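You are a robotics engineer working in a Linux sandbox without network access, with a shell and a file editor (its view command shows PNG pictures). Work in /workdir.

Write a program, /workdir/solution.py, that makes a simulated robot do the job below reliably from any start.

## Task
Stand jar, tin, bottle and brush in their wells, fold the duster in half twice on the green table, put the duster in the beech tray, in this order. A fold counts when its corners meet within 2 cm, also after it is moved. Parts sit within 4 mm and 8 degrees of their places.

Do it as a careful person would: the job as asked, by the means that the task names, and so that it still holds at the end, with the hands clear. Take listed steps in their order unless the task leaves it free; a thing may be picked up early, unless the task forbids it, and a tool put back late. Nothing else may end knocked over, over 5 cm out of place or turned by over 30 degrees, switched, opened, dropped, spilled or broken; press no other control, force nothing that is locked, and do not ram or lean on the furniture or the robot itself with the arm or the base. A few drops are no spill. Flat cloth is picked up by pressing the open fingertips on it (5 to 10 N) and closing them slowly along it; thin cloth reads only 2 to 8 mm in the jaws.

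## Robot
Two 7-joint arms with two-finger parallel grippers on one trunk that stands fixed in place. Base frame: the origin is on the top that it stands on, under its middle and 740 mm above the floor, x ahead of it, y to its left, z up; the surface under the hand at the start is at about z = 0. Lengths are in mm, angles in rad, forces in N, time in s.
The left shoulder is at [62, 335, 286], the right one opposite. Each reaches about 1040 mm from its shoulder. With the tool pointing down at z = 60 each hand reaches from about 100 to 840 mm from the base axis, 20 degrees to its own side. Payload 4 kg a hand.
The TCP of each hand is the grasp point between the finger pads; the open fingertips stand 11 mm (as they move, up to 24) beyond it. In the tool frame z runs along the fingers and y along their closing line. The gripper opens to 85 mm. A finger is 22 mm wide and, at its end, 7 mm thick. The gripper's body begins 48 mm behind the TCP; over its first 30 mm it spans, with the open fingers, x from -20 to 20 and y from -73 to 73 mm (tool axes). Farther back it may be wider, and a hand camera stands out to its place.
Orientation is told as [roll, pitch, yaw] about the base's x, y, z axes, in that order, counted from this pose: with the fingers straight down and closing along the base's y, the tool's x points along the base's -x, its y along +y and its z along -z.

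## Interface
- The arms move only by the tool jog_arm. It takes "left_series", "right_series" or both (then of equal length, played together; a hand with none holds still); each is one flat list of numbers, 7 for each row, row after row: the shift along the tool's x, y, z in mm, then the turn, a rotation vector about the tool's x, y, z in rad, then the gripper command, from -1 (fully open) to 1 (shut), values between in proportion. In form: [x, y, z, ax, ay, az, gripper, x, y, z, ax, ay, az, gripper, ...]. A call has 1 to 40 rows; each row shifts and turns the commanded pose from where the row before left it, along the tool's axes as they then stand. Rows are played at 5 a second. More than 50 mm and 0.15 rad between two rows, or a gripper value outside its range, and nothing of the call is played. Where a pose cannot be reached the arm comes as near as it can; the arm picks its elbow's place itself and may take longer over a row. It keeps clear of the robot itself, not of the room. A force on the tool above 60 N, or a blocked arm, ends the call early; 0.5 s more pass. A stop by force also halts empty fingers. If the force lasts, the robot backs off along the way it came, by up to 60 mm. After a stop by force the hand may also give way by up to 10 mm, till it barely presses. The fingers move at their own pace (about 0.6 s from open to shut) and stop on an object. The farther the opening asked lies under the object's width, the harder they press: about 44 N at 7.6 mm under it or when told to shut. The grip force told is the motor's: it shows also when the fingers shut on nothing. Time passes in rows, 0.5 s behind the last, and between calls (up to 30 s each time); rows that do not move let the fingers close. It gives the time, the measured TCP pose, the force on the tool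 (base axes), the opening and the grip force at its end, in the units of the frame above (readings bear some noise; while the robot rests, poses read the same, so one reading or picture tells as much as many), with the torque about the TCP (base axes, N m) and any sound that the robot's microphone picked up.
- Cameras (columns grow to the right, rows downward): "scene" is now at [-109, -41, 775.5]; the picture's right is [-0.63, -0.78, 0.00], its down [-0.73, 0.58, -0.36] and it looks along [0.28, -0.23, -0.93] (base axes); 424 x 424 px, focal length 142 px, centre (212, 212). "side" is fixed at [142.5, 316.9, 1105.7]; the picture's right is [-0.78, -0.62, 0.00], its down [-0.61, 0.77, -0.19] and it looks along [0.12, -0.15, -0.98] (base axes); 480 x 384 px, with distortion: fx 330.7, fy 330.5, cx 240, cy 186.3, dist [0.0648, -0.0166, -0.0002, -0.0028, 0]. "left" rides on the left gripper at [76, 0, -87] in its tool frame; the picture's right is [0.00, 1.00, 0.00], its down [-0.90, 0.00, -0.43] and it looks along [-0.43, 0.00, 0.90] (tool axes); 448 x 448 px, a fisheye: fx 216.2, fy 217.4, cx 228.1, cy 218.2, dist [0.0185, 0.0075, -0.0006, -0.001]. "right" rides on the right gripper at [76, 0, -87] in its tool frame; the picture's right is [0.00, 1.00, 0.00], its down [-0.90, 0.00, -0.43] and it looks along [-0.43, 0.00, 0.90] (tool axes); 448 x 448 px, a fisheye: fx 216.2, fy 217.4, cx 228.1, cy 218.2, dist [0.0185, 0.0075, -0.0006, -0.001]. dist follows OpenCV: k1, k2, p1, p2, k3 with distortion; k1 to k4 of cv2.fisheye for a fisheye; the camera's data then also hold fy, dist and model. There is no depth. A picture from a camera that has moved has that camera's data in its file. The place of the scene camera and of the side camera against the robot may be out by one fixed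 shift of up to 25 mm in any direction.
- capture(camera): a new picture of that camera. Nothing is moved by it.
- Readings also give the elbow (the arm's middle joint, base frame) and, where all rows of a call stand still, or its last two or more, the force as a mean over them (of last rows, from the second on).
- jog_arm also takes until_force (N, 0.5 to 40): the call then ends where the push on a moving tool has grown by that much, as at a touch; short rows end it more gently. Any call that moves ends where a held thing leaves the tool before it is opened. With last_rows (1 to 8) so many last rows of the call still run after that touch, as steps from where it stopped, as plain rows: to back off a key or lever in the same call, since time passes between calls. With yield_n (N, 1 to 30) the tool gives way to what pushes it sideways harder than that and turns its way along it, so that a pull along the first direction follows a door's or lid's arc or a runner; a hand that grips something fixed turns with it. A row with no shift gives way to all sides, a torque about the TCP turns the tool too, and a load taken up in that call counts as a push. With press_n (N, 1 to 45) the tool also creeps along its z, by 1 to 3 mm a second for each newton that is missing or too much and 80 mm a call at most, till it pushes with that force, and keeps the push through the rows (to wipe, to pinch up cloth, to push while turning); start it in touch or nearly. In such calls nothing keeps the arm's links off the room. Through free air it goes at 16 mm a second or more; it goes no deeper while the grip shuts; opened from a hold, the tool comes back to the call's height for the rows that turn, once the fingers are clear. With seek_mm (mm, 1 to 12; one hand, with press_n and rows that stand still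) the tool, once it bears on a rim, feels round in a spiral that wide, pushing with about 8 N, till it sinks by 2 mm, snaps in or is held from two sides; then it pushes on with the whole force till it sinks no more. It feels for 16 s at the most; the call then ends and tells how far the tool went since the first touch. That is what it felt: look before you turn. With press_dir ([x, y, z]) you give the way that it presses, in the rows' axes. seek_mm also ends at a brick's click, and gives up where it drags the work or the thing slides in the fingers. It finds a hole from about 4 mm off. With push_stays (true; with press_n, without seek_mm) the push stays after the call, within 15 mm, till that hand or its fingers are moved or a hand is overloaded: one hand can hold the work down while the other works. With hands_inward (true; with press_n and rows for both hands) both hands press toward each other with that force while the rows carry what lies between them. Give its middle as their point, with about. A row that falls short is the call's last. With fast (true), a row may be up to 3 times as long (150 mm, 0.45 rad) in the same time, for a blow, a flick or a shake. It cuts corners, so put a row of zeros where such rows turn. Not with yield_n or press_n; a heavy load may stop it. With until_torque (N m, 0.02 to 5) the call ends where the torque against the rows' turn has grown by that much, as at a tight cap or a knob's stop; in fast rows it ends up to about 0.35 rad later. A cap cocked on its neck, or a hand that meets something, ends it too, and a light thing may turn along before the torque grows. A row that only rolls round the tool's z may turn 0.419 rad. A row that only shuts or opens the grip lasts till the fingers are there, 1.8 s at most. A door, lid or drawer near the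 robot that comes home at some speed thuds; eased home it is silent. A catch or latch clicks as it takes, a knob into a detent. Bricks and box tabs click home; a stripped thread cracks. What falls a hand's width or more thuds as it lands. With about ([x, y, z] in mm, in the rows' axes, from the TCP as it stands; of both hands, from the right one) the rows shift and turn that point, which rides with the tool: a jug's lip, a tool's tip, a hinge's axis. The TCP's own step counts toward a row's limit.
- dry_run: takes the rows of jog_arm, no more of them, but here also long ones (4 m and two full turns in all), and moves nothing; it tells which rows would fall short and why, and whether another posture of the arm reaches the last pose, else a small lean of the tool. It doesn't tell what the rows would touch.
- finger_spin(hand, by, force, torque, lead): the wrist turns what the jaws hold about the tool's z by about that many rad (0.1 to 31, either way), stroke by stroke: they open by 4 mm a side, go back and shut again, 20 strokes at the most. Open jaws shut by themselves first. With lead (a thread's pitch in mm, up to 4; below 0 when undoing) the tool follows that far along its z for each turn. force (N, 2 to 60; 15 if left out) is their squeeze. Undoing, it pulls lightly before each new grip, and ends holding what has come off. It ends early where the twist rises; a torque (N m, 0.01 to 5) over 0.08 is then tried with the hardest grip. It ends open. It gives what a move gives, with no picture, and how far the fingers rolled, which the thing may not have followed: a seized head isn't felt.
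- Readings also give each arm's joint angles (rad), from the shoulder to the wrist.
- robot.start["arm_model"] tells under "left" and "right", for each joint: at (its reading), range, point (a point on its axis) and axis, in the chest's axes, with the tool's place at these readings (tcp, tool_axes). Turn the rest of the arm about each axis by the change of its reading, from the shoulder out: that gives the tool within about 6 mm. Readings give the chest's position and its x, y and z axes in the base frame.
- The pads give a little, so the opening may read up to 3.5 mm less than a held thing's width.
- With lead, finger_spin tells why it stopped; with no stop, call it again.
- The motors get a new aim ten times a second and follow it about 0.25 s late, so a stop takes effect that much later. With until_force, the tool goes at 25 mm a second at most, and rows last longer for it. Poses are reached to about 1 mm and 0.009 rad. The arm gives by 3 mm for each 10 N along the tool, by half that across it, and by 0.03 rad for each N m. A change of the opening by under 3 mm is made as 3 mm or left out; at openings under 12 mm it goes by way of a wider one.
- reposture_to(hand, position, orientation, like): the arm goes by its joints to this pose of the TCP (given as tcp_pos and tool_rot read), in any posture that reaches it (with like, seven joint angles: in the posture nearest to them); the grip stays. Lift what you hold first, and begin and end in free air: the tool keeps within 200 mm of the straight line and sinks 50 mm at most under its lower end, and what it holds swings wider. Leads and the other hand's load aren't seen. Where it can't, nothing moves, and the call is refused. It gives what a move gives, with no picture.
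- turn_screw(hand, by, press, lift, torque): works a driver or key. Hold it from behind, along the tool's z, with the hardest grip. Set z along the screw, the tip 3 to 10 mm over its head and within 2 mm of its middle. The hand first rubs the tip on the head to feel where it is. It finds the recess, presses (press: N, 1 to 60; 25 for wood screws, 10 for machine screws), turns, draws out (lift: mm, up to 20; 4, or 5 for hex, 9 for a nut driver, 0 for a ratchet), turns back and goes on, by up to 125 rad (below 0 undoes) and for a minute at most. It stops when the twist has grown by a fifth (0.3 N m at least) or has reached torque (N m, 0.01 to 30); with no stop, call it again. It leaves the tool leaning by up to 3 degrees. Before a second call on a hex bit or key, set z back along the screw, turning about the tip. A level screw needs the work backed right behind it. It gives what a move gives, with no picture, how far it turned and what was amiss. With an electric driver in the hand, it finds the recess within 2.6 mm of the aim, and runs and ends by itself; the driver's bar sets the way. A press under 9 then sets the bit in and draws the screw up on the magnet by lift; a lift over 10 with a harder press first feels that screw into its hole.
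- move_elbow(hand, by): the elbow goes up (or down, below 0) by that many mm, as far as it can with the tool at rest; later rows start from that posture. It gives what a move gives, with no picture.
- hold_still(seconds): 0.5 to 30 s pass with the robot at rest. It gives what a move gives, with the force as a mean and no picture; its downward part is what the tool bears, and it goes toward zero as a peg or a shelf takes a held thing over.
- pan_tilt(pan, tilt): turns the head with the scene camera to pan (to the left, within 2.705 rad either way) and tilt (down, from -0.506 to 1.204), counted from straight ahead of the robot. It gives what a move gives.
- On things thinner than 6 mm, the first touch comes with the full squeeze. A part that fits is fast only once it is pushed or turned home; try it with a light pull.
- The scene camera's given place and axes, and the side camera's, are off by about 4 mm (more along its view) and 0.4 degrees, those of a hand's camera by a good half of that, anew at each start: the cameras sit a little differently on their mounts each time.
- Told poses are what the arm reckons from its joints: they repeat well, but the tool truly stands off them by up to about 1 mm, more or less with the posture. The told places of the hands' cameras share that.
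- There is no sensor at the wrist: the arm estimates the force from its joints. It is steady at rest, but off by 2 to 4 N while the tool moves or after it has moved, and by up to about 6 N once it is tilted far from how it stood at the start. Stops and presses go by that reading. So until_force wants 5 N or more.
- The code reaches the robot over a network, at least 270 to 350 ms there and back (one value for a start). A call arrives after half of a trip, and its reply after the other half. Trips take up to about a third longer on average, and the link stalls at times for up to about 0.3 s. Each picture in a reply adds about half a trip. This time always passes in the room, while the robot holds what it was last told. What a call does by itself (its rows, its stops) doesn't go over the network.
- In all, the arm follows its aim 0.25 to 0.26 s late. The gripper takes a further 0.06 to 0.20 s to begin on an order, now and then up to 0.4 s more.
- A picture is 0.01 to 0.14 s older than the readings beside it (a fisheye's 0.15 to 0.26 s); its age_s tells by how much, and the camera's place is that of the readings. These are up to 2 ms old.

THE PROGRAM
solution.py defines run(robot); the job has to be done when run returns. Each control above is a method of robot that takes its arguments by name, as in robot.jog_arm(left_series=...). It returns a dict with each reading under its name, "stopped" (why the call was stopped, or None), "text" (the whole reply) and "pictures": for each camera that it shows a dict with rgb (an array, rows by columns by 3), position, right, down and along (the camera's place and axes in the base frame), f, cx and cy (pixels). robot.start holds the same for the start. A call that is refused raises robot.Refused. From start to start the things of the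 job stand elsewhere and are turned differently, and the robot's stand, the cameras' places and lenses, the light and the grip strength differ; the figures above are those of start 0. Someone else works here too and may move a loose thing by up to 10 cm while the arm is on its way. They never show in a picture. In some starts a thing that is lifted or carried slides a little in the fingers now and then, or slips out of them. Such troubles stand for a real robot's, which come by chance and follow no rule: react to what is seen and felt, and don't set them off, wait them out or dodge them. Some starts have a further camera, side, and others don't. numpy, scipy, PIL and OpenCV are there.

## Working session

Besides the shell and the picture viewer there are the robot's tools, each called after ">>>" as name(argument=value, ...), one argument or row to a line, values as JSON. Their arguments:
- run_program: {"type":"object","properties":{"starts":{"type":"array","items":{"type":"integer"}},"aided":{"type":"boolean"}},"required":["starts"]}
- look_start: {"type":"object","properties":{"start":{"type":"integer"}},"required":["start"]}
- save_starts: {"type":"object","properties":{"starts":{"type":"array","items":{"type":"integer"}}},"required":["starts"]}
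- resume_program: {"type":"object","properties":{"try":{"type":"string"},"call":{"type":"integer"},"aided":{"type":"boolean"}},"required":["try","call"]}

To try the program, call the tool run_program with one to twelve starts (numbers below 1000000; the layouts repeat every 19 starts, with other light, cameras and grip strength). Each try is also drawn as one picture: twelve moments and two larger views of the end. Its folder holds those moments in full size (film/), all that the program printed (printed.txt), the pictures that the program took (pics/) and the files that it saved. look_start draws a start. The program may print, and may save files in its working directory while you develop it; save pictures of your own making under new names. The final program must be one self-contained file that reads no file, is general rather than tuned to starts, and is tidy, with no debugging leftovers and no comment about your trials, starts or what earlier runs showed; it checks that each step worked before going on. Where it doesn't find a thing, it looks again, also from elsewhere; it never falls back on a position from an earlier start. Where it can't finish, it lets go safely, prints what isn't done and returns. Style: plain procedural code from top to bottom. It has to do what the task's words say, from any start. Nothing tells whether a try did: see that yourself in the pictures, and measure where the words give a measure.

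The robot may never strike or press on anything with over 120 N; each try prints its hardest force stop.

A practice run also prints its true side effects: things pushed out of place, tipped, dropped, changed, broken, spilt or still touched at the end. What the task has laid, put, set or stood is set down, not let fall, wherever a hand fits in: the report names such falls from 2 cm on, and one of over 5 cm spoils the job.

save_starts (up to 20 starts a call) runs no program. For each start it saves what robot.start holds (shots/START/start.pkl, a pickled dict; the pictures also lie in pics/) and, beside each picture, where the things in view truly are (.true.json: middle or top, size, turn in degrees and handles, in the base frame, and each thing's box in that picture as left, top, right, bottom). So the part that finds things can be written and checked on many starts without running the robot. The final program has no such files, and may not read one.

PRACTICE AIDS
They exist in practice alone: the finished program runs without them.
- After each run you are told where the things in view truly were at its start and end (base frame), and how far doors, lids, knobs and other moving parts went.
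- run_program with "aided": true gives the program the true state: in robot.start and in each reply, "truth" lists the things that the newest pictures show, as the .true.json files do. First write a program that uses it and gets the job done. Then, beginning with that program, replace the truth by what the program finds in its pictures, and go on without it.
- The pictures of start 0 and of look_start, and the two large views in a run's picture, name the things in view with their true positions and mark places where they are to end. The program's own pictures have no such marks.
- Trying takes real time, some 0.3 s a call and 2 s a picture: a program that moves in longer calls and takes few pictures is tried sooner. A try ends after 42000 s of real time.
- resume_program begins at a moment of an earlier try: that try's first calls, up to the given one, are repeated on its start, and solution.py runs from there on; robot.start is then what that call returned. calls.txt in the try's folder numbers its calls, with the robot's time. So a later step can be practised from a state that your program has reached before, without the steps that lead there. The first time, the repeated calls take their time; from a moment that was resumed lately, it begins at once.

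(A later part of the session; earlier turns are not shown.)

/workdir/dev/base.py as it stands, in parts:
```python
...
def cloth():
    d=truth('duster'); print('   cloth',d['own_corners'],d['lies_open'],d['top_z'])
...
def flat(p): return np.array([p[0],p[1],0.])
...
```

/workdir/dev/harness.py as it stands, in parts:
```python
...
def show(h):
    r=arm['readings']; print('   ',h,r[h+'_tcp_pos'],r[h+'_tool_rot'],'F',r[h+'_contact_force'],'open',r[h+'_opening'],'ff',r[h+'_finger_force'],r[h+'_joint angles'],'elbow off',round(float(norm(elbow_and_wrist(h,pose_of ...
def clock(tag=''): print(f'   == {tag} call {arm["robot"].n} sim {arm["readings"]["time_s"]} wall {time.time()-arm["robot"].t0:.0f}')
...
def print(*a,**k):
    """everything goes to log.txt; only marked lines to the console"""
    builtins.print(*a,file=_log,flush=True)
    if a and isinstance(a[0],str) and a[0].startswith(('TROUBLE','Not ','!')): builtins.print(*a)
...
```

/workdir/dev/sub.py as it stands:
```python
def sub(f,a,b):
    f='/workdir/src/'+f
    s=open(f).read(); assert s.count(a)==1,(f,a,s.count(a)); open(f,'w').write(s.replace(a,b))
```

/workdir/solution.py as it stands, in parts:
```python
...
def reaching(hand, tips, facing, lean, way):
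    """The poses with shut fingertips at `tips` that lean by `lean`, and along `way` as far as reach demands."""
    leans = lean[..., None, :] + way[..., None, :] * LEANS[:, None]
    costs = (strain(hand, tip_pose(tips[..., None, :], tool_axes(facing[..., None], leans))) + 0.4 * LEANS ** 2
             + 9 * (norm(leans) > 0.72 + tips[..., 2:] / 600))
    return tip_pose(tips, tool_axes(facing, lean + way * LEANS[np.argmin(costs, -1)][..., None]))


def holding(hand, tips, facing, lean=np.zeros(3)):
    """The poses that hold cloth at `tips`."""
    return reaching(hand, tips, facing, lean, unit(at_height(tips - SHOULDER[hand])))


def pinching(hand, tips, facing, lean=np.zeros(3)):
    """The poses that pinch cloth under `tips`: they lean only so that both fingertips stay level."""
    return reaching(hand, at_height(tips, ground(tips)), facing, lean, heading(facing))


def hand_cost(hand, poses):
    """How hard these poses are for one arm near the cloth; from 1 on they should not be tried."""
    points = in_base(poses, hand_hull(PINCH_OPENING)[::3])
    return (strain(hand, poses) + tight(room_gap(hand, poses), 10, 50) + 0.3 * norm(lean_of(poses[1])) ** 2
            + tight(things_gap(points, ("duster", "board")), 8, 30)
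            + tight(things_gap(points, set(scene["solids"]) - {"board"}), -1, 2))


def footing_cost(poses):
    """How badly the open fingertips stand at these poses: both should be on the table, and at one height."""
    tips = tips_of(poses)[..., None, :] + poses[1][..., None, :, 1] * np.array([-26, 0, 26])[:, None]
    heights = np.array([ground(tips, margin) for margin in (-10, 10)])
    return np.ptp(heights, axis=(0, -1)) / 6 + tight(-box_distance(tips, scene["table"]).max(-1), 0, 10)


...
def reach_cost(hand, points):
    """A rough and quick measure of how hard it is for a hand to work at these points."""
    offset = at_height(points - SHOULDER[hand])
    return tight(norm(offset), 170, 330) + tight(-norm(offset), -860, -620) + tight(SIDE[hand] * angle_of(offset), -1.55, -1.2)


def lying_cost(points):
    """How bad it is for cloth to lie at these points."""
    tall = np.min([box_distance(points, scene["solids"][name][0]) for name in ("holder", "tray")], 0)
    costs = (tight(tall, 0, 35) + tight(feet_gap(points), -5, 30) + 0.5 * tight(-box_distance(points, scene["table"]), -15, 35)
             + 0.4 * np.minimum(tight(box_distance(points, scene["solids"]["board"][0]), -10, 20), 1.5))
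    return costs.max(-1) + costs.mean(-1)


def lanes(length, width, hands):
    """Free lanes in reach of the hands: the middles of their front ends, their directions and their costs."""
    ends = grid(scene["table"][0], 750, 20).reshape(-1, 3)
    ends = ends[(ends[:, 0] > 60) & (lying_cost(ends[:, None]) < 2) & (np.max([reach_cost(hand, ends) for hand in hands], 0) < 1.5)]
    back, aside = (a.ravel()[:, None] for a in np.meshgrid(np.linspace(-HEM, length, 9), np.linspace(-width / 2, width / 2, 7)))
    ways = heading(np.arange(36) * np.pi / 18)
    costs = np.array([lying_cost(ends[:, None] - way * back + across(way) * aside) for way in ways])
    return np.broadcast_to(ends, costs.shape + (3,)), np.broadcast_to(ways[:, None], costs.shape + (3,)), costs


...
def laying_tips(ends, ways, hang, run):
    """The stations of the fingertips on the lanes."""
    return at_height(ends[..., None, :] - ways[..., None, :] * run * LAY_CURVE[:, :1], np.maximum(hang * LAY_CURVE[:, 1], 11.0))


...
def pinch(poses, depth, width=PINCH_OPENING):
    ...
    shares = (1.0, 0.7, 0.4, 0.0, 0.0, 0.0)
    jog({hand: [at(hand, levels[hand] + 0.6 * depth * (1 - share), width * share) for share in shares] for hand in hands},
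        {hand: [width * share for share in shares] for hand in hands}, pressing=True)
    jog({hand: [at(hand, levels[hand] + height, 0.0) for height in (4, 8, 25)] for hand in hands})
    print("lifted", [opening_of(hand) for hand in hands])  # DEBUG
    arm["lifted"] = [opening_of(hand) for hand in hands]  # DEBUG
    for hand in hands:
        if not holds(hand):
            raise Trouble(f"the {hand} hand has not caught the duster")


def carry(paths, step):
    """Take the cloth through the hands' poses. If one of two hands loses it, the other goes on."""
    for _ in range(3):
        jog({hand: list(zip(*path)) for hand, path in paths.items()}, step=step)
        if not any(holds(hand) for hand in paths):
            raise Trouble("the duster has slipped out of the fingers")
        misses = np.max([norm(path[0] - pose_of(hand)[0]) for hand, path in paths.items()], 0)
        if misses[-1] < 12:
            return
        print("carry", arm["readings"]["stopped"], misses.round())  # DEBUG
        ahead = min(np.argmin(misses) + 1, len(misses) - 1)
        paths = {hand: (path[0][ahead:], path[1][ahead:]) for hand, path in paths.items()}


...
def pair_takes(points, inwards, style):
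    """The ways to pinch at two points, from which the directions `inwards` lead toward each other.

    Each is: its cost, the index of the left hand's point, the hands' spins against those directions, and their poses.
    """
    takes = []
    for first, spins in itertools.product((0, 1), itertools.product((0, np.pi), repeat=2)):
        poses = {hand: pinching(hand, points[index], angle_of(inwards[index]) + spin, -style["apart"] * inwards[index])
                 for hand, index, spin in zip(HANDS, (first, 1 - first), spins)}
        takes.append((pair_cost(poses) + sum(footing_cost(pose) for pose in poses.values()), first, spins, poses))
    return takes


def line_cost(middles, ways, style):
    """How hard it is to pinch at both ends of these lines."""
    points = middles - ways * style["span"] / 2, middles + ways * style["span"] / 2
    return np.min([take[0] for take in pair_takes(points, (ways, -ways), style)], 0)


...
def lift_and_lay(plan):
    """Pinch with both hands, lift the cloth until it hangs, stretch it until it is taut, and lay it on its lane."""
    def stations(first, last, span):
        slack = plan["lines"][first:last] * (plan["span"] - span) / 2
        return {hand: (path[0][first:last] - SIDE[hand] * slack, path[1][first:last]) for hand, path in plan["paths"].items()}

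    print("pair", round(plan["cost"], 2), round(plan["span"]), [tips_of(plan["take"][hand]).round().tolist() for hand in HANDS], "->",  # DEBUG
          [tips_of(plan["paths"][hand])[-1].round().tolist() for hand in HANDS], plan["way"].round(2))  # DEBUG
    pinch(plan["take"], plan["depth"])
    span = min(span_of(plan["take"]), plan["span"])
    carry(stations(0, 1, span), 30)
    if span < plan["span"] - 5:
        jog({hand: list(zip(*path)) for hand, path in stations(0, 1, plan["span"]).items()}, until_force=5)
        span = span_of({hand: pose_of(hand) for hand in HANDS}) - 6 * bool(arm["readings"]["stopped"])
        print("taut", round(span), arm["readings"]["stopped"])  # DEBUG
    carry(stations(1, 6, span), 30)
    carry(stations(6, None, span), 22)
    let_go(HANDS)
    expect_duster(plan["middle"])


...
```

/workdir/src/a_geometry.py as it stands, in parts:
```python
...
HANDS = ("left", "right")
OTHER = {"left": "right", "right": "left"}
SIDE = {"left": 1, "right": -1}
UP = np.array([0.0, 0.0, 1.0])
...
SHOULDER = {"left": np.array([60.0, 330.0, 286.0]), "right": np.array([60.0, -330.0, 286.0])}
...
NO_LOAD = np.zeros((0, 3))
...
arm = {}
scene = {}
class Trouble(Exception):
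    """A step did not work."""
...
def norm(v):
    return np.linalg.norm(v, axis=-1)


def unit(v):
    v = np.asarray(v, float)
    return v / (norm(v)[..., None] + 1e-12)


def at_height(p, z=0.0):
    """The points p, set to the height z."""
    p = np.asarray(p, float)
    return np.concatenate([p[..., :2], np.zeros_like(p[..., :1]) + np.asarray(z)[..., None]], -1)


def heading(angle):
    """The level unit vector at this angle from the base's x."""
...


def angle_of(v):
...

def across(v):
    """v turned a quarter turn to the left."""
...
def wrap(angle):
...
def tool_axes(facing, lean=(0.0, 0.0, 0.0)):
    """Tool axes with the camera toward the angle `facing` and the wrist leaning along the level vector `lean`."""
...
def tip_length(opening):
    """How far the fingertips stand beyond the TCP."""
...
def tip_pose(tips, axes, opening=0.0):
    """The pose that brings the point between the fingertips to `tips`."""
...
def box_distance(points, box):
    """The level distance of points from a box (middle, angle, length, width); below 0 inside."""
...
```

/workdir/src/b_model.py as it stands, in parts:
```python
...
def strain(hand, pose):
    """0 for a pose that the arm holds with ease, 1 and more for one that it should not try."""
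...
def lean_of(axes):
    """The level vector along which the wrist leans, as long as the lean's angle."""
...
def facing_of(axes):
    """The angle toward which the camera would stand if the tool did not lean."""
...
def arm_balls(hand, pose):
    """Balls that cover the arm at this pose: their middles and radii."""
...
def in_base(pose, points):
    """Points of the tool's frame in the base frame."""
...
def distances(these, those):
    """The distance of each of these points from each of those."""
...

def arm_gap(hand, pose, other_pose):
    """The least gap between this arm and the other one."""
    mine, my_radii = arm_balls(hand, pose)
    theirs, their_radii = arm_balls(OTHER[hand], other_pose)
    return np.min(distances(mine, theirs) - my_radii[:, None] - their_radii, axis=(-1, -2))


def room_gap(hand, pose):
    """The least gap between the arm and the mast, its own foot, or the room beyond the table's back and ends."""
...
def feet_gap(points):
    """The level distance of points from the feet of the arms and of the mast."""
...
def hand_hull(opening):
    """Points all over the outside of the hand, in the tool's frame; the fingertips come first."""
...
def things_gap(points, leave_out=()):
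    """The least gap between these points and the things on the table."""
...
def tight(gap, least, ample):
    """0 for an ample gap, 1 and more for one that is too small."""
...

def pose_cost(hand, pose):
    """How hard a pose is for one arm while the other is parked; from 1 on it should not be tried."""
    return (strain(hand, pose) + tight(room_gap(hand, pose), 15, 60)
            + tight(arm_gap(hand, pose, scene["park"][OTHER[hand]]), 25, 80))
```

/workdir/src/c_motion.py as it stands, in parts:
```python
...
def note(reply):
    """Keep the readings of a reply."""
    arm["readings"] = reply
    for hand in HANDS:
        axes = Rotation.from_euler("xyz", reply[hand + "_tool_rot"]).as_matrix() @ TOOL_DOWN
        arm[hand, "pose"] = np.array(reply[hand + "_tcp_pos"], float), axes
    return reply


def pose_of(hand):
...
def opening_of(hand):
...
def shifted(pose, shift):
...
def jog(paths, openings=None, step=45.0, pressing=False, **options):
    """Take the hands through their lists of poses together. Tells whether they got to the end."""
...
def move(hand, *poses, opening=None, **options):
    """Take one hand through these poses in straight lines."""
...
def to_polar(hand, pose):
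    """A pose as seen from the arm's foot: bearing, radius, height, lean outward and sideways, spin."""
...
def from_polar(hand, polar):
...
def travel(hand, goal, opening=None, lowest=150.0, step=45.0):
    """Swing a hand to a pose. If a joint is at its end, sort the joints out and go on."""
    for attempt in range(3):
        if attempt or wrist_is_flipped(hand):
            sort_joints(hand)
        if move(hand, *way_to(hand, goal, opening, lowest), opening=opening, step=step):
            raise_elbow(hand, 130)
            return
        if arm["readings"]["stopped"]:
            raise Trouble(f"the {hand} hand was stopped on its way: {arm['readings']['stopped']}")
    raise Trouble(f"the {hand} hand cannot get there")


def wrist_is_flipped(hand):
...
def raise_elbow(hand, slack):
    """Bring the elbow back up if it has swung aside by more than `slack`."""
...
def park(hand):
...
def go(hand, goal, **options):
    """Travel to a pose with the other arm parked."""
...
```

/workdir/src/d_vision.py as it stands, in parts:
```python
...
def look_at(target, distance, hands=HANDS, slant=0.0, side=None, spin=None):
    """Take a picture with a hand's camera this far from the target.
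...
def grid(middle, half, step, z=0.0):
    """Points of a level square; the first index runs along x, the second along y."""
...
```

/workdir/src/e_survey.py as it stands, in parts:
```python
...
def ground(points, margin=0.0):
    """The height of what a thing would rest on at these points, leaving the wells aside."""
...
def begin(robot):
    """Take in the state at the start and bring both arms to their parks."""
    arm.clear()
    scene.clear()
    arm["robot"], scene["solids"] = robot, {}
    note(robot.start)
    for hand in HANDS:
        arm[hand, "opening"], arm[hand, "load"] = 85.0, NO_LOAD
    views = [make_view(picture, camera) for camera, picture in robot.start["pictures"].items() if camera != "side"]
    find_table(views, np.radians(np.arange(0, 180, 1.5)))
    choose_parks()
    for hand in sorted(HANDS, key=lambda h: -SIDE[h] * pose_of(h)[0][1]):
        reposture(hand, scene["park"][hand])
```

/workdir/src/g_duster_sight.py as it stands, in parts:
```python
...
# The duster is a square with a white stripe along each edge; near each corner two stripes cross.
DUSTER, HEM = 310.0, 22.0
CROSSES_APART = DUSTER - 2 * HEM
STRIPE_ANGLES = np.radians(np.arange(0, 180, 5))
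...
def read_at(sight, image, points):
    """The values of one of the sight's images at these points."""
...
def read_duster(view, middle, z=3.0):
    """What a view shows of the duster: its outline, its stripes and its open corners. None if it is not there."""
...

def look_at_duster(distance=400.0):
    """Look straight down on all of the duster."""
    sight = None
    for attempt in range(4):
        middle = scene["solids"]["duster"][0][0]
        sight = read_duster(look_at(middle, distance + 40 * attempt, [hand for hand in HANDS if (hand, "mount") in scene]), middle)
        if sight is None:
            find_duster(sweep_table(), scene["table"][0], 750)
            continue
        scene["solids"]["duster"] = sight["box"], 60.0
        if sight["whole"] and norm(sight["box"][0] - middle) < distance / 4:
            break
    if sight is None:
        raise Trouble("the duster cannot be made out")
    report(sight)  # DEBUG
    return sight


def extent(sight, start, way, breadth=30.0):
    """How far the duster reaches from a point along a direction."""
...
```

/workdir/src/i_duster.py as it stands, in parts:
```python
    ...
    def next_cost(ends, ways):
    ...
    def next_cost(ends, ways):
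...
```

View /workdir/out/t.png

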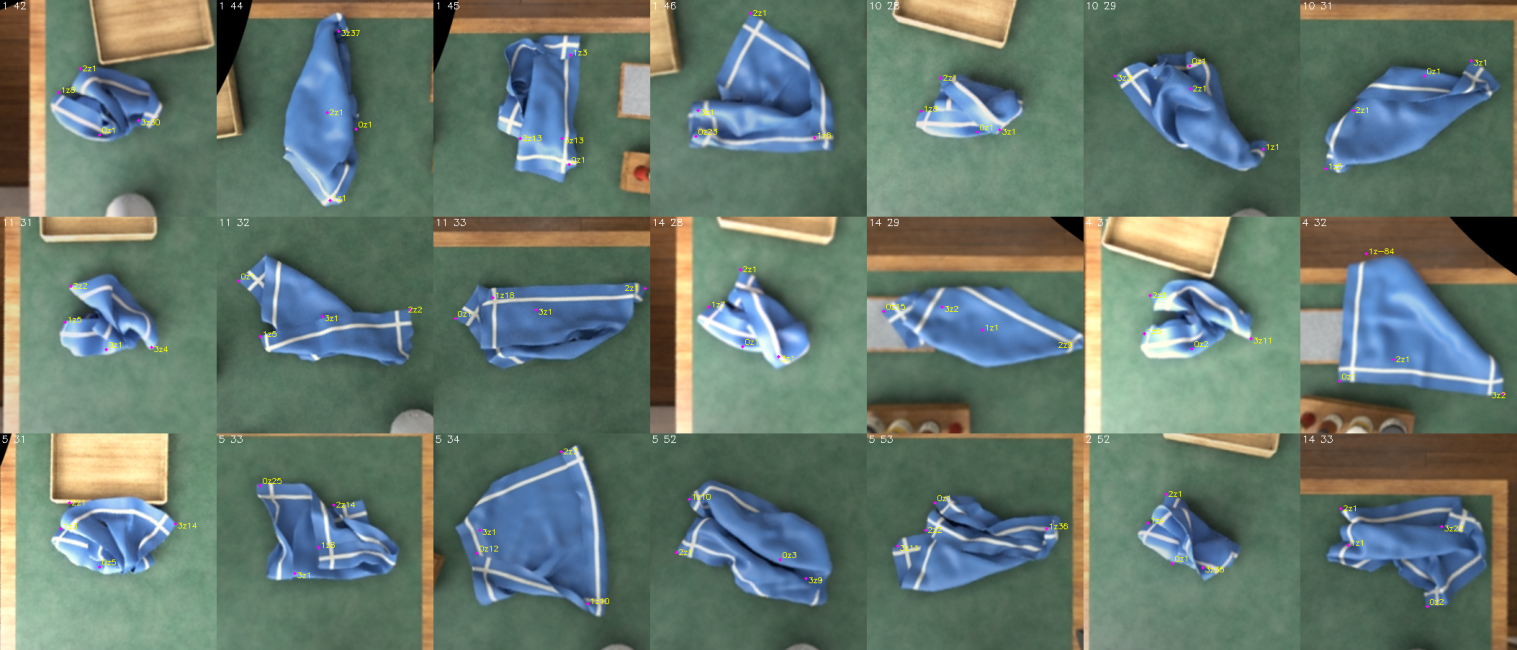

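```bash
cd /workdir; cat > /tmp/e1.py <<'EOF'
exec(open('/workdir/dev/sub.py').read())
sub('b_model.py','''def arm_gap(hand, pose, other_pose):
    """The least gap between this arm and the other one."""
    mine, my_radii = arm_balls(hand, pose)
    theirs, their_radii = arm_balls(OTHER[hand], other_pose)
    return np.min(distances(mine, theirs) - my_radii[:, None] - their_radii, axis=(-1, -2))
''','''def ball_gaps(hand, pose, other_pose):
    """The gap between each ball of this arm and each ball of the other one."""
    mine, my_radii = arm_balls(hand, pose)
    theirs, their_radii = arm_balls(OTHER[hand], other_pose)
    return distances(mine, theirs) - my_radii[:, None] - their_radii


def arm_gap(hand, pose, other_pose):
    """The least gap between this arm and the other one."""
    return ball_gaps(hand, pose, other_pose).min((-1, -2))
''')
sub('b_model.py','''def pose_cost(hand, pose):
    """How hard a pose is for one arm while the other is parked; from 1 on it should not be tried."""
    return (strain(hand, pose) + tight(room_gap(hand, pose), 15, 60)
''','''def missed_cost(hand, pose):
    """A cost for poses like those that the arm has failed to reach."""
    return sum(3 * np.exp(-(norm(pose[0] - position) / 70) ** 2 - 2 * np.sum((pose[1] - axes) ** 2, (-1, -2)))
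               for position, axes in arm.get((hand, "missed"), []))


def pose_cost(hand, pose):
    """How hard a pose is for one arm while the other is parked; from 1 on it should not be tried."""
    return (strain(hand, pose) + tight(room_gap(hand, pose), 15, 60) + missed_cost(hand, pose)
''')
sub('c_motion.py','''        if arm["readings"]["stopped"]:
            raise Trouble(f"the {hand} hand was stopped on its way: {arm['readings']['stopped']}")
    raise Trouble(f"the {hand} hand cannot get there")
''','''        if arm["readings"]["stopped"]:
            break
    arm[hand, "missed"].append(goal)
    raise Trouble(f"the {hand} hand did not get there: {arm['readings']['stopped'] or 'out of reach'}")
''')
sub('e_survey.py','''arm[hand, "opening"], arm[hand, "load"] = 85.0, NO_LOAD''','''arm[hand, "opening"], arm[hand, "load"], arm[hand, "missed"] = 85.0, NO_LOAD, []''')
sub('g_duster_sight.py','DUSTER, HEM = 310.0, 22.0','DUSTER, HEM = 312.0, 24.0')
sub('g_duster_sight.py','''def look_at_duster(distance=400.0):
    """Look straight down on all of the duster."""''','''def look_at_duster(distance=400.0, thickness=3.0):
    """Look straight down on all of the duster."""''')
sub('g_duster_sight.py','''        sight = read_duster(look_at(middle, distance + 40 * attempt, [hand for hand in HANDS if (hand, "mount") in scene]), middle)
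''','''        view = look_at(middle, distance + 40 * attempt)
        sight = read_duster(view, middle, thickness + ground(middle))
''')
open('/workdir/src/g_duster_sight.py','a').write('''

def stripe_at(sight, point, way, reach=20.0):
    """How far along `way` from the point a stripe runs across; NaN if none does."""
    steps = np.arange(-reach, reach + 0.5)
    layers = (round(angle_of(across(way)) / STRIPE_ANGLES[1]) + np.arange(-3, 4)) % len(STRIPE_ANGLES)
    lines = point + across(way) * np.linspace(-10, 10, 5)[:, None, None] + way * steps[:, None]
    values = read_at(sight, sight["stripes"][layers].max(0), lines).mean(0)
    weights = np.maximum(values - 0.5 * values.max(), 0) * (np.abs(steps - steps[np.argmax(values)]) < 8)
    return weights @ steps / weights.sum() if values.max() > 0.35 else np.nan


def middle_lines(sight):
    """The middle lines that can be told from a straight edge of the spread duster.

    Each is: how far it is in doubt, its points on the two side stripes, and the way from the straight edge to it.
    """
    lines = []
    for (_, a, _), (_, b, _) in itertools.combinations(sight["crosses"], 2):
        if abs(norm(b - a) - CROSSES_APART) > 9:
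            continue
        middle, along = (a + b) / 2, unit(b - a)
        inward = across(along) * np.sign(across(along) @ (sight["box"][0] - middle))
        near, far = (np.array([stripe_at(sight, middle + along * s + inward * depth, inward, 30) for s in (-70, 0, 70)])
                     for depth in (0, CROSSES_APART))
        points = np.array([a, b]) + inward * (CROSSES_APART / 2 + np.mean(near) / 2 + np.minimum(far[[0, 2], None], 0) / 4)
        if np.isnan(points).any():
            continue
        sides = np.array([stripe_at(sight, point, way) for point, way in zip(points, (-along, along))])
        points = points + np.array([-along, along]) * np.nan_to_num(sides)[:, None]
        hems = np.array([extent(sight, point, way) for point, way in zip(points, (-along, along))])
        doubts = [np.abs(near).max(), np.abs(far).max() / 2, abs(norm(b - a) - CROSSES_APART), abs(sides.sum()) / 2,
                  np.abs(hems - HEM).max() / 2]
        print("line", near.round(1), far.round(1), round(norm(b - a)), sides.round(1), hems.round(1))  # DEBUG
        if not np.isnan(doubts).any():
            lines.append((max(doubts), points, inward))
    return lines


def half_of(sight):
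    """Measure the duster after one fold. None if it does not look like that."""
    middle, angle, length, width = sight["box"]
    if not (0.43 < sight["area"] < 0.6 and 295 < max(length, width) < 345 and 140 < min(length, width) < 195):
        return None
    for inward in heading(angle + np.array([0, np.pi]) + np.pi / 2 * (length > width)):
        points = middle - inward * 54 + across(inward) * np.array([-90, 90])[:, None]
        points = points + inward * np.array([[stripe_at(sight, point, inward, 25)] for point in points])
        if not np.isnan(points).any():
            break
    else:
        return None
    base, along = points.mean(0), unit(points[1] - points[0])
    inward = -across(along)
    depths, hems = (np.array([extent(sight, base + along * s, way) for s in (-105, 0, 105)]) for way in (inward, -inward))
    ends = np.array([[extent(sight, base + inward * s, way) for way in (-along, along)] for s in (25, 100)])
    sides = np.array([[stripe_at(sight, base + inward * s + way * CROSSES_APART / 2, way) for way in (-along, along)] for s in (25, 100)])
    shifts = (ends[:, 1] - ends[:, 0]) / 2
    half = dict(inward=inward, edge=base + along * shifts[0] - inward * min(hems[1], HEM),
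                fold=base + along * shifts[1] + inward * depths[1], depths=depths, hems=hems, ends=ends, sides=sides)
    half["error"] = max(2 * np.abs(depths - (CROSSES_APART / 2 - 1)).max(), np.abs(ends.sum(1) - DUSTER).max())
    print("half", depths.round(1), hems.round(1), ends.round(1).tolist(), sides.round(1).tolist())  # DEBUG
    return half


def quarter_of(sight):
    """Measure the duster after two folds. None if it does not look like that."""
    middle, angle, length, width = sight["box"]
    if not (0.19 < sight["area"] < 0.35 and 135 < min(length, width) and max(length, width) < 200):
        return None
    for first in heading(angle + np.arange(4) * np.pi / 2):
        ways = np.array([first, across(first)])
        points = middle + ways[:, None] * 54 + ways[::-1, None] * np.array([-40, 20])[:, None]
        offsets = np.array([[stripe_at(sight, point, way, 25) for point in pair] for pair, way in zip(points, ways)])
        if not np.isnan(offsets).any():
            break
    else:
        return None
    points = points + ways[:, None] * offsets[..., None]
    alongs = unit(points[:, 1] - points[:, 0])
    cross = points[0, 0] + alongs[0] * np.linalg.solve(alongs[:, :2].T, (points[1, 0] - points[0, 0])[:2])[0]
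    ways = alongs[::-1]
    depths, hems = (np.array([[extent(sight, cross - side * s, sign * way, 20.0) for s in (0, 50, 100)] for way, side in zip(ways, alongs)])
                    for sign in (-1, 1))
    closed = -unit(ways.sum(0))
    reach = sight["outline"] @ closed
    quarter = dict(ways=ways, cross=cross, closed=closed, corner=sight["outline"][reach > reach.max() - 3].mean(0), depths=depths, hems=hems)
    quarter["error"] = max(2 * np.abs(depths[:, 0] - CROSSES_APART / 2).max(), np.abs(hems[:, 0] - HEM).max())
    print("quarter", depths.round(1).tolist(), hems.round(1).tolist())  # DEBUG
    return quarter
''')
EOF
python3 /tmp/e1.py
cat > src/h_duster_moves.py <<'EOF'


# ---------------------------------------------------------------- handling the duster

PINCH_OPENING, WIDE_OPENING = 38.0, 80.0
DICE = np.random.default_rng(0)
LEANS = np.arange(-1.2, 1.21, 0.1)
# The way of the fingertips when hanging cloth is laid down: the share of the run still to go, and of the hanging length.
LAY_CURVE = np.array([(1.0, 1.15), (0.88, 1.03), (0.61, 0.83), (0.33, 0.47), (0.1, 0.17), (0.0, 0.0)])


def reaching(hand, tips, facing, lean, way):
    """The poses with shut fingertips at `tips` that lean by `lean`, and along `way` as far as reach demands."""
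    leans = lean[..., None, :] + way[..., None, :] * LEANS[:, None]
    costs = (strain(hand, tip_pose(tips[..., None, :], tool_axes(facing[..., None], leans))) + 0.4 * LEANS ** 2
             + 9 * (norm(leans) > 0.72 + tips[..., 2:] / 600))
    return tip_pose(tips, tool_axes(facing, lean + way * LEANS[np.argmin(costs, -1)][..., None]))


def holding(hand, tips, facing, lean=np.zeros(3)):
    """The poses that hold cloth at `tips`."""
    return reaching(hand, tips, facing + 0 * tips[..., 0], lean, unit(at_height(tips - SHOULDER[hand])))


def pinching(hand, tips, facing, lean=np.zeros(3)):
    """The poses that pinch cloth under `tips`: they lean only so that both fingertips stay level."""
    return reaching(hand, at_height(tips, ground(tips)), facing, lean, heading(facing))


def tips_of(pose):
    return pose[0] + pose[1][..., 2] * tip_length(0.0)


def over(pose, height, opening):
    """A pinching pose with the fingers this far open and their lowest edges this much higher."""
    return tip_pose(tips_of(pose) + UP * (height + 11 * abs(pose[1][2, 0])), pose[1], opening)


def hand_cost(hand, poses):
    """How hard these poses are for one arm near the cloth; from 1 on they should not be tried."""
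    points = in_base(poses, hand_hull(PINCH_OPENING)[::3])
    return (strain(hand, poses) + tight(room_gap(hand, poses), 10, 50) + 0.3 * norm(lean_of(poses[1])) ** 2
            + 0.02 * wrap(facing_of(poses[1]) - angle_of(poses[0] - SHOULDER[hand])) ** 2 + missed_cost(hand, poses)
            + tight(things_gap(points, ("duster", "board")), 8, 30)
            + tight(things_gap(points, set(scene["solids"]) - {"board"}), -1, 2))


def solo_cost(hand, poses):
    """The same while the other arm is parked."""
    return hand_cost(hand, poses) + tight(arm_gap(hand, poses, scene["park"][OTHER[hand]]), 25, 80)


def pair_cost(poses):
    """The same for both arms together. The hands may come closer to each other than the links, whose places are less sure."""
    gaps = ball_gaps("left", poses["left"], poses["right"])
    links = np.minimum(gaps[..., :11, :].min((-1, -2)), gaps[..., :11].min((-1, -2)))
    return np.maximum(*(hand_cost(hand, poses[hand]) for hand in HANDS)) + tight(gaps.min((-1, -2)), -2, 25) + tight(links, 20, 90)


def footing_cost(poses):
    """How badly the open fingertips stand at these poses: both should be on the table, and at one height."""
    tips = tips_of(poses)[..., None, :] + poses[1][..., None, :, 1] * np.array([-26, 0, 26])[:, None]
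    heights = np.array([ground(tips, margin) for margin in (-10, 10)])
    return np.ptp(heights, axis=(0, -1)) / 6 + tight(-box_distance(tips, scene["table"]).max(-1), 0, 10)


def reach_cost(hand, points):
    """A rough and quick measure of how hard it is for a hand to work at these points."""
    offset = at_height(points - SHOULDER[hand])
    return tight(norm(offset), 170, 330) + tight(-norm(offset), -860, -620) + tight(SIDE[hand] * angle_of(offset), -1.55, -1.2)


def lying_cost(points):
    """How bad it is for cloth to lie at these points."""
    tall = np.min([box_distance(points, scene["solids"][name][0]) for name in ("holder", "tray")], 0)
    costs = (tight(tall, 0, 35) + tight(feet_gap(points), -5, 30) + 0.5 * tight(-box_distance(points, scene["table"]), -15, 35)
             + 0.6 * np.minimum(tight(box_distance(points, scene["solids"]["board"][0]), -10, 20), 1.5))
    return costs.max(-1) + costs.mean(-1)


def lanes(length, width, hands):
    """Free lanes in reach of the hands: the middles of their front ends, their directions and their costs."""
    ends = grid(scene["table"][0], 750, 20).reshape(-1, 3)
    ends = ends[(ends[:, 0] > 0) & (lying_cost(ends[:, None]) < 2.5) & (np.max([reach_cost(hand, ends) for hand in hands], 0) < 1.5)]
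    back, aside = (a.ravel()[:, None] for a in np.meshgrid(np.linspace(-HEM, length, 9), np.linspace(-width / 2, width / 2, 7)))
    ways = heading(scene["table"][1] + np.arange(36) * np.pi / 18)
    costs = np.array([lying_cost(ends[:, None] - way * back + across(way) * aside) for way in ways])
    return np.broadcast_to(ends, costs.shape + (3,)), np.broadcast_to(ways[:, None], costs.shape + (3,)), costs


def best_lanes(ends, ways, costs, each=5):
    """Keep a few cheap lanes of each direction that lie apart from each other."""
    rows, costs, kept = np.arange(len(costs)), costs.copy(), []
    for _ in range(each):
        columns = np.argmin(costs, 1)
        kept.append((ends[rows, columns], ways[rows, columns], costs[rows, columns]))
        costs[norm(ends - ends[rows, columns, None]) < 35] = np.inf
    ends, ways, costs = (np.concatenate(part) for part in zip(*kept))
    good = costs < costs.min() + 3
    return ends[good], ways[good], costs[good]


def laying_tips(ends, ways, hang, run):
    """The stations of the fingertips on the lanes."""
    return at_height(ends[..., None, :] - ways[..., None, :] * run * LAY_CURVE[:, :1], np.maximum(hang * LAY_CURVE[:, 1], 11.0))


def holds(hand):
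    return arm[hand, "opening"] < 1 and opening_of(hand) > 0.5


def step_aside(poses):
    """One hand is to wait aside while the other swings between its pose and its park. Gives that hand and where it waits."""
    ring = heading(np.arange(12) * np.pi / 6)
    shifts = np.concatenate([np.zeros((1, 3))] + [ring * far + UP * rise for far in (50, 100, 160) for rise in (0, 120)])
    options = []
    for hand in HANDS:
        other = OTHER[hand]
        sweep = from_polar(other, np.linspace(to_polar(other, poses[other]), to_polar(other, scene["park"][other]), 12))
        steps = shifted(poses[hand], shifts[:, None] * np.array([0.25, 0.6, 1.0])[:, None])
        steps = steps[0], np.broadcast_to(steps[1], steps[0].shape + (3,))
        costs = (pair_cost({hand: steps, other: poses[other]}).max(-1) + norm(shifts) / 400
                 + tight(arm_gap(hand, (steps[0][:, -1:], steps[1][:, -1:]), sweep).min(-1), 20, 110))
        options.append((costs.min(), hand, shifted(poses[hand], shifts[np.argmin(costs)])))
    return min(options, key=lambda option: option[0])[1:]


def approach(poses, opening):
    """Bring one hand, or both, to these poses over the cloth."""
    if len(poses) == 1:
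        (hand, pose), = poses.items()
        go(hand, pose, opening=opening)
        return
    hand, wait = step_aside(poses)
    for each, pose in ((hand, wait), (OTHER[hand], poses[OTHER[hand]])):
        (go if each == hand else travel)(each, pose, opening=opening)
        raise_elbow(each, 40)
    if not move(hand, poses[hand]):
        arm[hand, "missed"].append(poses[hand])
        raise Trouble("the hands cannot come so close to each other")


def part_hands():
    """Take two hands that have worked together out of each other's way."""
    hand, wait = step_aside({hand: pose_of(hand) for hand in HANDS})
    move(hand, wait)
    park(OTHER[hand])


def pinch(poses, width=PINCH_OPENING, depth=1.0):
    """Press the open fingertips on the cloth at these poses, shut them slowly and lift a little."""
    approach({hand: over(pose, 90, width) for hand, pose in poses.items()}, width)
    jog({hand: [over(pose, 30, width)] for hand, pose in poses.items()})
    levels = dict.fromkeys(poses, -depth)
    if not jog({hand: [over(pose, -depth, width)] for hand, pose in poses.items()}, pressing=True, until_force=16):
        for hand, pose in poses.items():
            if not move(hand, over(pose, -depth, width), until_force=6) and not arm["readings"]["stopped"]:
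                arm[hand, "missed"].append(pose)
                raise Trouble(f"the {hand} hand cannot reach the duster there")
            levels[hand] = max(pose_of(hand)[0][2] - over(pose, 0, width)[0][2] - 2, -depth)
    print("pressed", levels, [arm["readings"][hand + "_contact_force"][2] for hand in poses])  # DEBUG
    openings = [*np.arange(width, 0, -7.5), 0.0, 0.0, 0.0]
    jog({hand: [over(pose, levels[hand] + 0.6 * (1 - opening / width), opening) for opening in openings] for hand, pose in poses.items()},
        dict.fromkeys(poses, openings), pressing=True)
    arm["shut"] = [opening_of(hand) for hand in poses]  # DEBUG
    jog({hand: [over(pose, levels[hand] + height, 0.0) for height in (4, 8, 25)] for hand, pose in poses.items()})
    print("lifted", [opening_of(hand) for hand in poses])  # DEBUG
    arm["lifted"] = [opening_of(hand) for hand in poses]  # DEBUG
    for hand in poses:
        if not holds(hand):
            raise Trouble(f"the {hand} hand has not caught the duster")


def carry(paths, step):
    """Take the cloth through the hands' poses. If one of two hands loses it, the other goes on."""
    for _ in range(3):
        jog({hand: list(zip(*path)) for hand, path in paths.items()}, step=step)
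        if not any(holds(hand) for hand in paths):
            raise Trouble("the duster has slipped out of the fingers")
        misses = np.max([norm(path[0] - pose_of(hand)[0]) for hand, path in paths.items()], 0)
        if misses[-1] < 12:
            return
        print("carry", arm["readings"]["stopped"], misses.round())  # DEBUG
        ahead = min(np.argmin(misses) + 1, len(misses) - 1)
        if not arm["readings"]["stopped"]:
            for hand, path in paths.items():
                arm[hand, "missed"] += [(path[0][ahead], path[1][ahead])] * (f"{hand} arm" in arm["readings"]["text"])
        paths = {hand: (path[0][ahead:], path[1][ahead:]) for hand, path in paths.items()}


def let_go(hands, opening=30.0, ahead=np.zeros(3)):
    """Set the cloth down, open the fingers and draw them out of it, upward and a little ahead."""
    for _ in hands:
        heights = {hand: tips_of(pose_of(hand))[2] - ground(tips_of(pose_of(hand))) for hand in hands}
        if max(heights.values()) > 20:
            jog({hand: [shifted(pose_of(hand), UP * min(14 - heights[hand], 0))] for hand in hands}, until_force=8)
    for hand in hands:
        arm[hand, "opening"] = opening
    jog({hand: [shifted(pose_of(hand), UP * rise + ahead * min(rise, 40)) for rise in (0, 0, 0, 8, 28, 60, 110)] for hand in hands})
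    if len(hands) == 2:
        part_hands()


def expect_duster(middle):
    scene["solids"]["duster"] = (at_height(middle), 0.0, 250.0, 250.0), 60.0


def carry_alone(hand, body, path, height, step):
    """Peel the pinched cloth off the table toward its body, swing it over to a lane and lay it along the path."""
    shares = np.array([0.0, 0.2, 0.5, 0.8, 1.0])
    start = tips_of(pose_of(hand))
    carry({hand: holding(hand, at_height(start + (body - start) * shares[:, None], np.linspace(start[2], height, 5)),
                         facing_of(pose_of(hand)[1]))}, step)
    above_lane = holding(hand, at_height(tips_of(path)[0], height), facing_of(path[1][0]))
    travel(hand, above_lane, lowest=min(above_lane[0][2], pose_of(hand)[0][2]), step=step + 10)
    carry({hand: path}, step)


def pair_takes(points, inwards):
    """The ways to pinch at two points, from which the directions `inwards` lead toward each other.

    Each is: its cost, the index of the left hand's point, the hands' spins against those directions,
    how far the wrists lean apart, and the poses.
    """
    takes = []
    close = norm(points[0] - points[1]).min() < 230
    for first, apart in itertools.product((0, 1), (0.0, 0.2) if close else (0.0,)):
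        choices = [[(spin, pinching(hand, points[index], angle_of(inwards[index]) + spin, -apart * inwards[index])) for spin in (0, np.pi)]
                   for hand, index in zip(HANDS, (first, 1 - first))]
        for left, right in itertools.product(*choices):
            poses = {"left": left[1], "right": right[1]}
            cost = pair_cost(poses) + sum(footing_cost(pose) for pose in poses.values()) + apart
            takes.append((cost, first, (left[0], right[0]), apart, poses))
    return takes


def line_cost(middles, ways, span):
    """How hard it is to pinch at both ends of these lines."""
    points = middles - ways * span / 2, middles + ways * span / 2
    return np.min([take[0] for take in pair_takes(points, (ways, -ways))], 0)


def pair_lanes(style, next_cost):
    """Good lanes for both hands to lay the cloth on in this style, with what it costs to go on from there."""
    ends, ways, costs = lanes(max(0.88 * style["run"], style["hang"]), style["width"], HANDS)
    for back in (0, 0.88 * style["run"]):
        sides = [ends - ways * back + across(ways) * sign * style["span"] / 2 for sign in (1, -1)]
        costs = costs + np.minimum(*(reach_cost("left", a) + reach_cost("right", b) for a, b in (sides, sides[::-1]))) / 2
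    ends, ways, costs = best_lanes(ends, ways, costs + norm(ends - scene["solids"]["duster"][0][0]) / 3000)
    return ends, ways, costs + next_cost(ends, ways)


def plan_pair(points, inwards, body, style, lanes_found):
    """Plan to lift the cloth at two points, stretch it and lay it on one of the lanes.

    The cloth on the side `body` of the points is to trail behind them.
    """
    span, hang = style["span"], style["hang"]
    ends, ways, costs = lanes_found
    best = {"cost": np.inf}
    lay = laying_tips(ends, ways, hang, style["run"])
    shares = np.linspace(0, 1, 6)[:-1, None]
    lead = ways[:, None] * style["lead"] * np.r_[0 * shares, 1 - LAY_CURVE[:, :1]]
    top = at_height(np.mean(points, 0) + unit(body) * style["draw"], lay[0, 0, 2])
    arch = UP * 90 * (norm(lay[:, :1] - top) > 200)[..., None] * (shares > 0)
    middles = np.concatenate([top + (lay[:, :1] - top) * shares + arch, lay], 1)
    for take_cost, first, spins, apart, poses in sorted(pair_takes(points, inwards), key=lambda take: take[0])[:4]:
        if take_cost > 4 or take_cost + costs.min() > best["cost"]:
            break
        line = unit(points[first] - points[1 - first])
        swings = wrap(angle_of(across(ways) * np.sign(across(line) @ body)) - angle_of(line))
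        lines = heading(angle_of(line) + swings[:, None] * np.r_[shares[:, 0], np.ones(len(LAY_CURVE))])
        paths = {hand: holding(hand, middles + lines * SIDE[hand] * span / 2, angle_of(-lines * SIDE[hand]) + spin,
                               lines * SIDE[hand] * (apart + 0.1 * (span < 170)) + lead) for hand, spin in zip(HANDS, spins)}
        hem = (middles - UP * hang)[:, :5, None] + lines[:, :5, None] * np.linspace(-0.5, 0.5, 7)[:, None] * style["width"]
        total = (take_cost + costs + 1.5 * pair_cost(paths).max(-1) + 0.1 * np.abs(swings)
                 + sum(np.sum((lean_of(path[1][:, -1]) - lead[:, -1]) * ways, -1) ** 2 for path in paths.values())
                 + np.max(tight(things_gap(hem, ("duster", "board", "tray")), 0, 25) + tight(feet_gap(hem).min(-1), -10, 30), -1))
        index = np.argmin(total)
        if total[index] < best["cost"]:
            best = dict(style, cost=total[index], take=poses, middle=ends[index] - ways[index] * hang / 2, way=ways[index],
                        lines=lines[index], paths={hand: (path[0][index], path[1][index]) for hand, path in paths.items()})
    return best


def span_of(poses):
    return norm(tips_of(poses["left"]) - tips_of(poses["right"]))


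def lift_and_lay(plan):
    """Pinch with both hands, lift the cloth until it hangs, stretch it until it is taut, and lay it on its lane."""
    def stations(first, last, span):
        slack = plan["lines"][first:last] * (plan["span"] - span) / 2
        return {hand: (path[0][first:last] - SIDE[hand] * slack, path[1][first:last]) for hand, path in plan["paths"].items()}

    print("pair", round(plan["cost"], 2), round(plan["span"]), [tips_of(plan["take"][hand]).round().tolist() for hand in HANDS], "->",  # DEBUG
          [tips_of(plan["paths"][hand])[-1].round().tolist() for hand in HANDS], plan["way"].round(2))  # DEBUG
    arm["plan"] = plan  # DEBUG
    pinch(plan["take"], plan["opening"])
    span = min(span_of(plan["take"]), plan["span"])
    carry(stations(0, 1, span), plan["step"])
    if span < plan["span"] - 5:
        jog({hand: list(zip(*path)) for hand, path in stations(0, 1, plan["span"]).items()}, until_force=5)
        span = span_of({hand: pose_of(hand) for hand in HANDS}) - 6 * bool(arm["readings"]["stopped"])
        print("taut", round(span), arm["readings"]["stopped"])  # DEBUG
    carry(stations(1, 6, span), plan["step"])
    carry(stations(6, None, span), 22)
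    expect_duster(plan["middle"])
    let_go(HANDS, plan["release"], plan["way"] * max(plan["lead"], 0))


def smooth(edge, outward, height):
    """Wipe with the open fingertips across a fold, from the cloth to its edge, so that it lies flat."""
    options = [(hand, pinching(hand, edge - outward * 22, angle_of(outward) + spin)) for hand in HANDS for spin in (0, np.pi)]
    costs = [solo_cost(hand, pose) + footing_cost(pose) + norm(pose[0] - pose_of(hand)[0]) / 3000 for hand, pose in options]
    hand, pose = options[np.argmin(costs)]
    print("smooth", hand, round(min(costs), 2))  # DEBUG
    if min(costs) > 2:
        return
    approach({hand: over(pose, 60, WIDE_OPENING)}, WIDE_OPENING)
    move(hand, over(pose, height + 22, WIDE_OPENING))
    end = shifted(pose, outward * 20)
    move(hand, over(pose, height + 5, WIDE_OPENING), over(end, height, WIDE_OPENING), over(end, height + 22, WIDE_OPENING), step=5.0)
    move(hand, over(end, 110, WIDE_OPENING))
EOF
grep -h "out of reach" runs/035_start14/log.txt | head -3 | cut -c1-400; grep -h "meet the other" runs/035_start*/log.txt | head -2 | cut -c1-400
```

```text
   [104] jog_arm t=297.2 ['left hand out of reach, approached as far as the arm can: row 13 (row 13: joint 6, 7 at its end (1 is at the shoulder); short by 25.0 mm and 0.122 rad)']
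   [105] jog_arm t=298.2 ['left hand out of reach, approached as far as the arm can: row 1 (row 1: joint 6, 7 at its end (1 is at the shoulder); short by 22.0 mm and 0.122 rad)']
   [106] jog_arm t=299.3 ['left hand out of reach, approached as far as the arm can: row 1 (row 1: joint 6, 7 at its end (1 is at the shoulder); short by 24.0 mm and 0.105 rad)']
   [168] jog_arm t=506.9 ['left hand out of reach, approached as far as the arm can: row 11 (row 11: the arm would meet the other arm; short by 14.0 mm and 0.07 rad)']
   [178] jog_arm t=552.1 ['left hand out of reach, approached as far as the arm can: row 1 (row 1: the arm would meet the other arm; short by 18.0 mm and 0.017 rad)']
```

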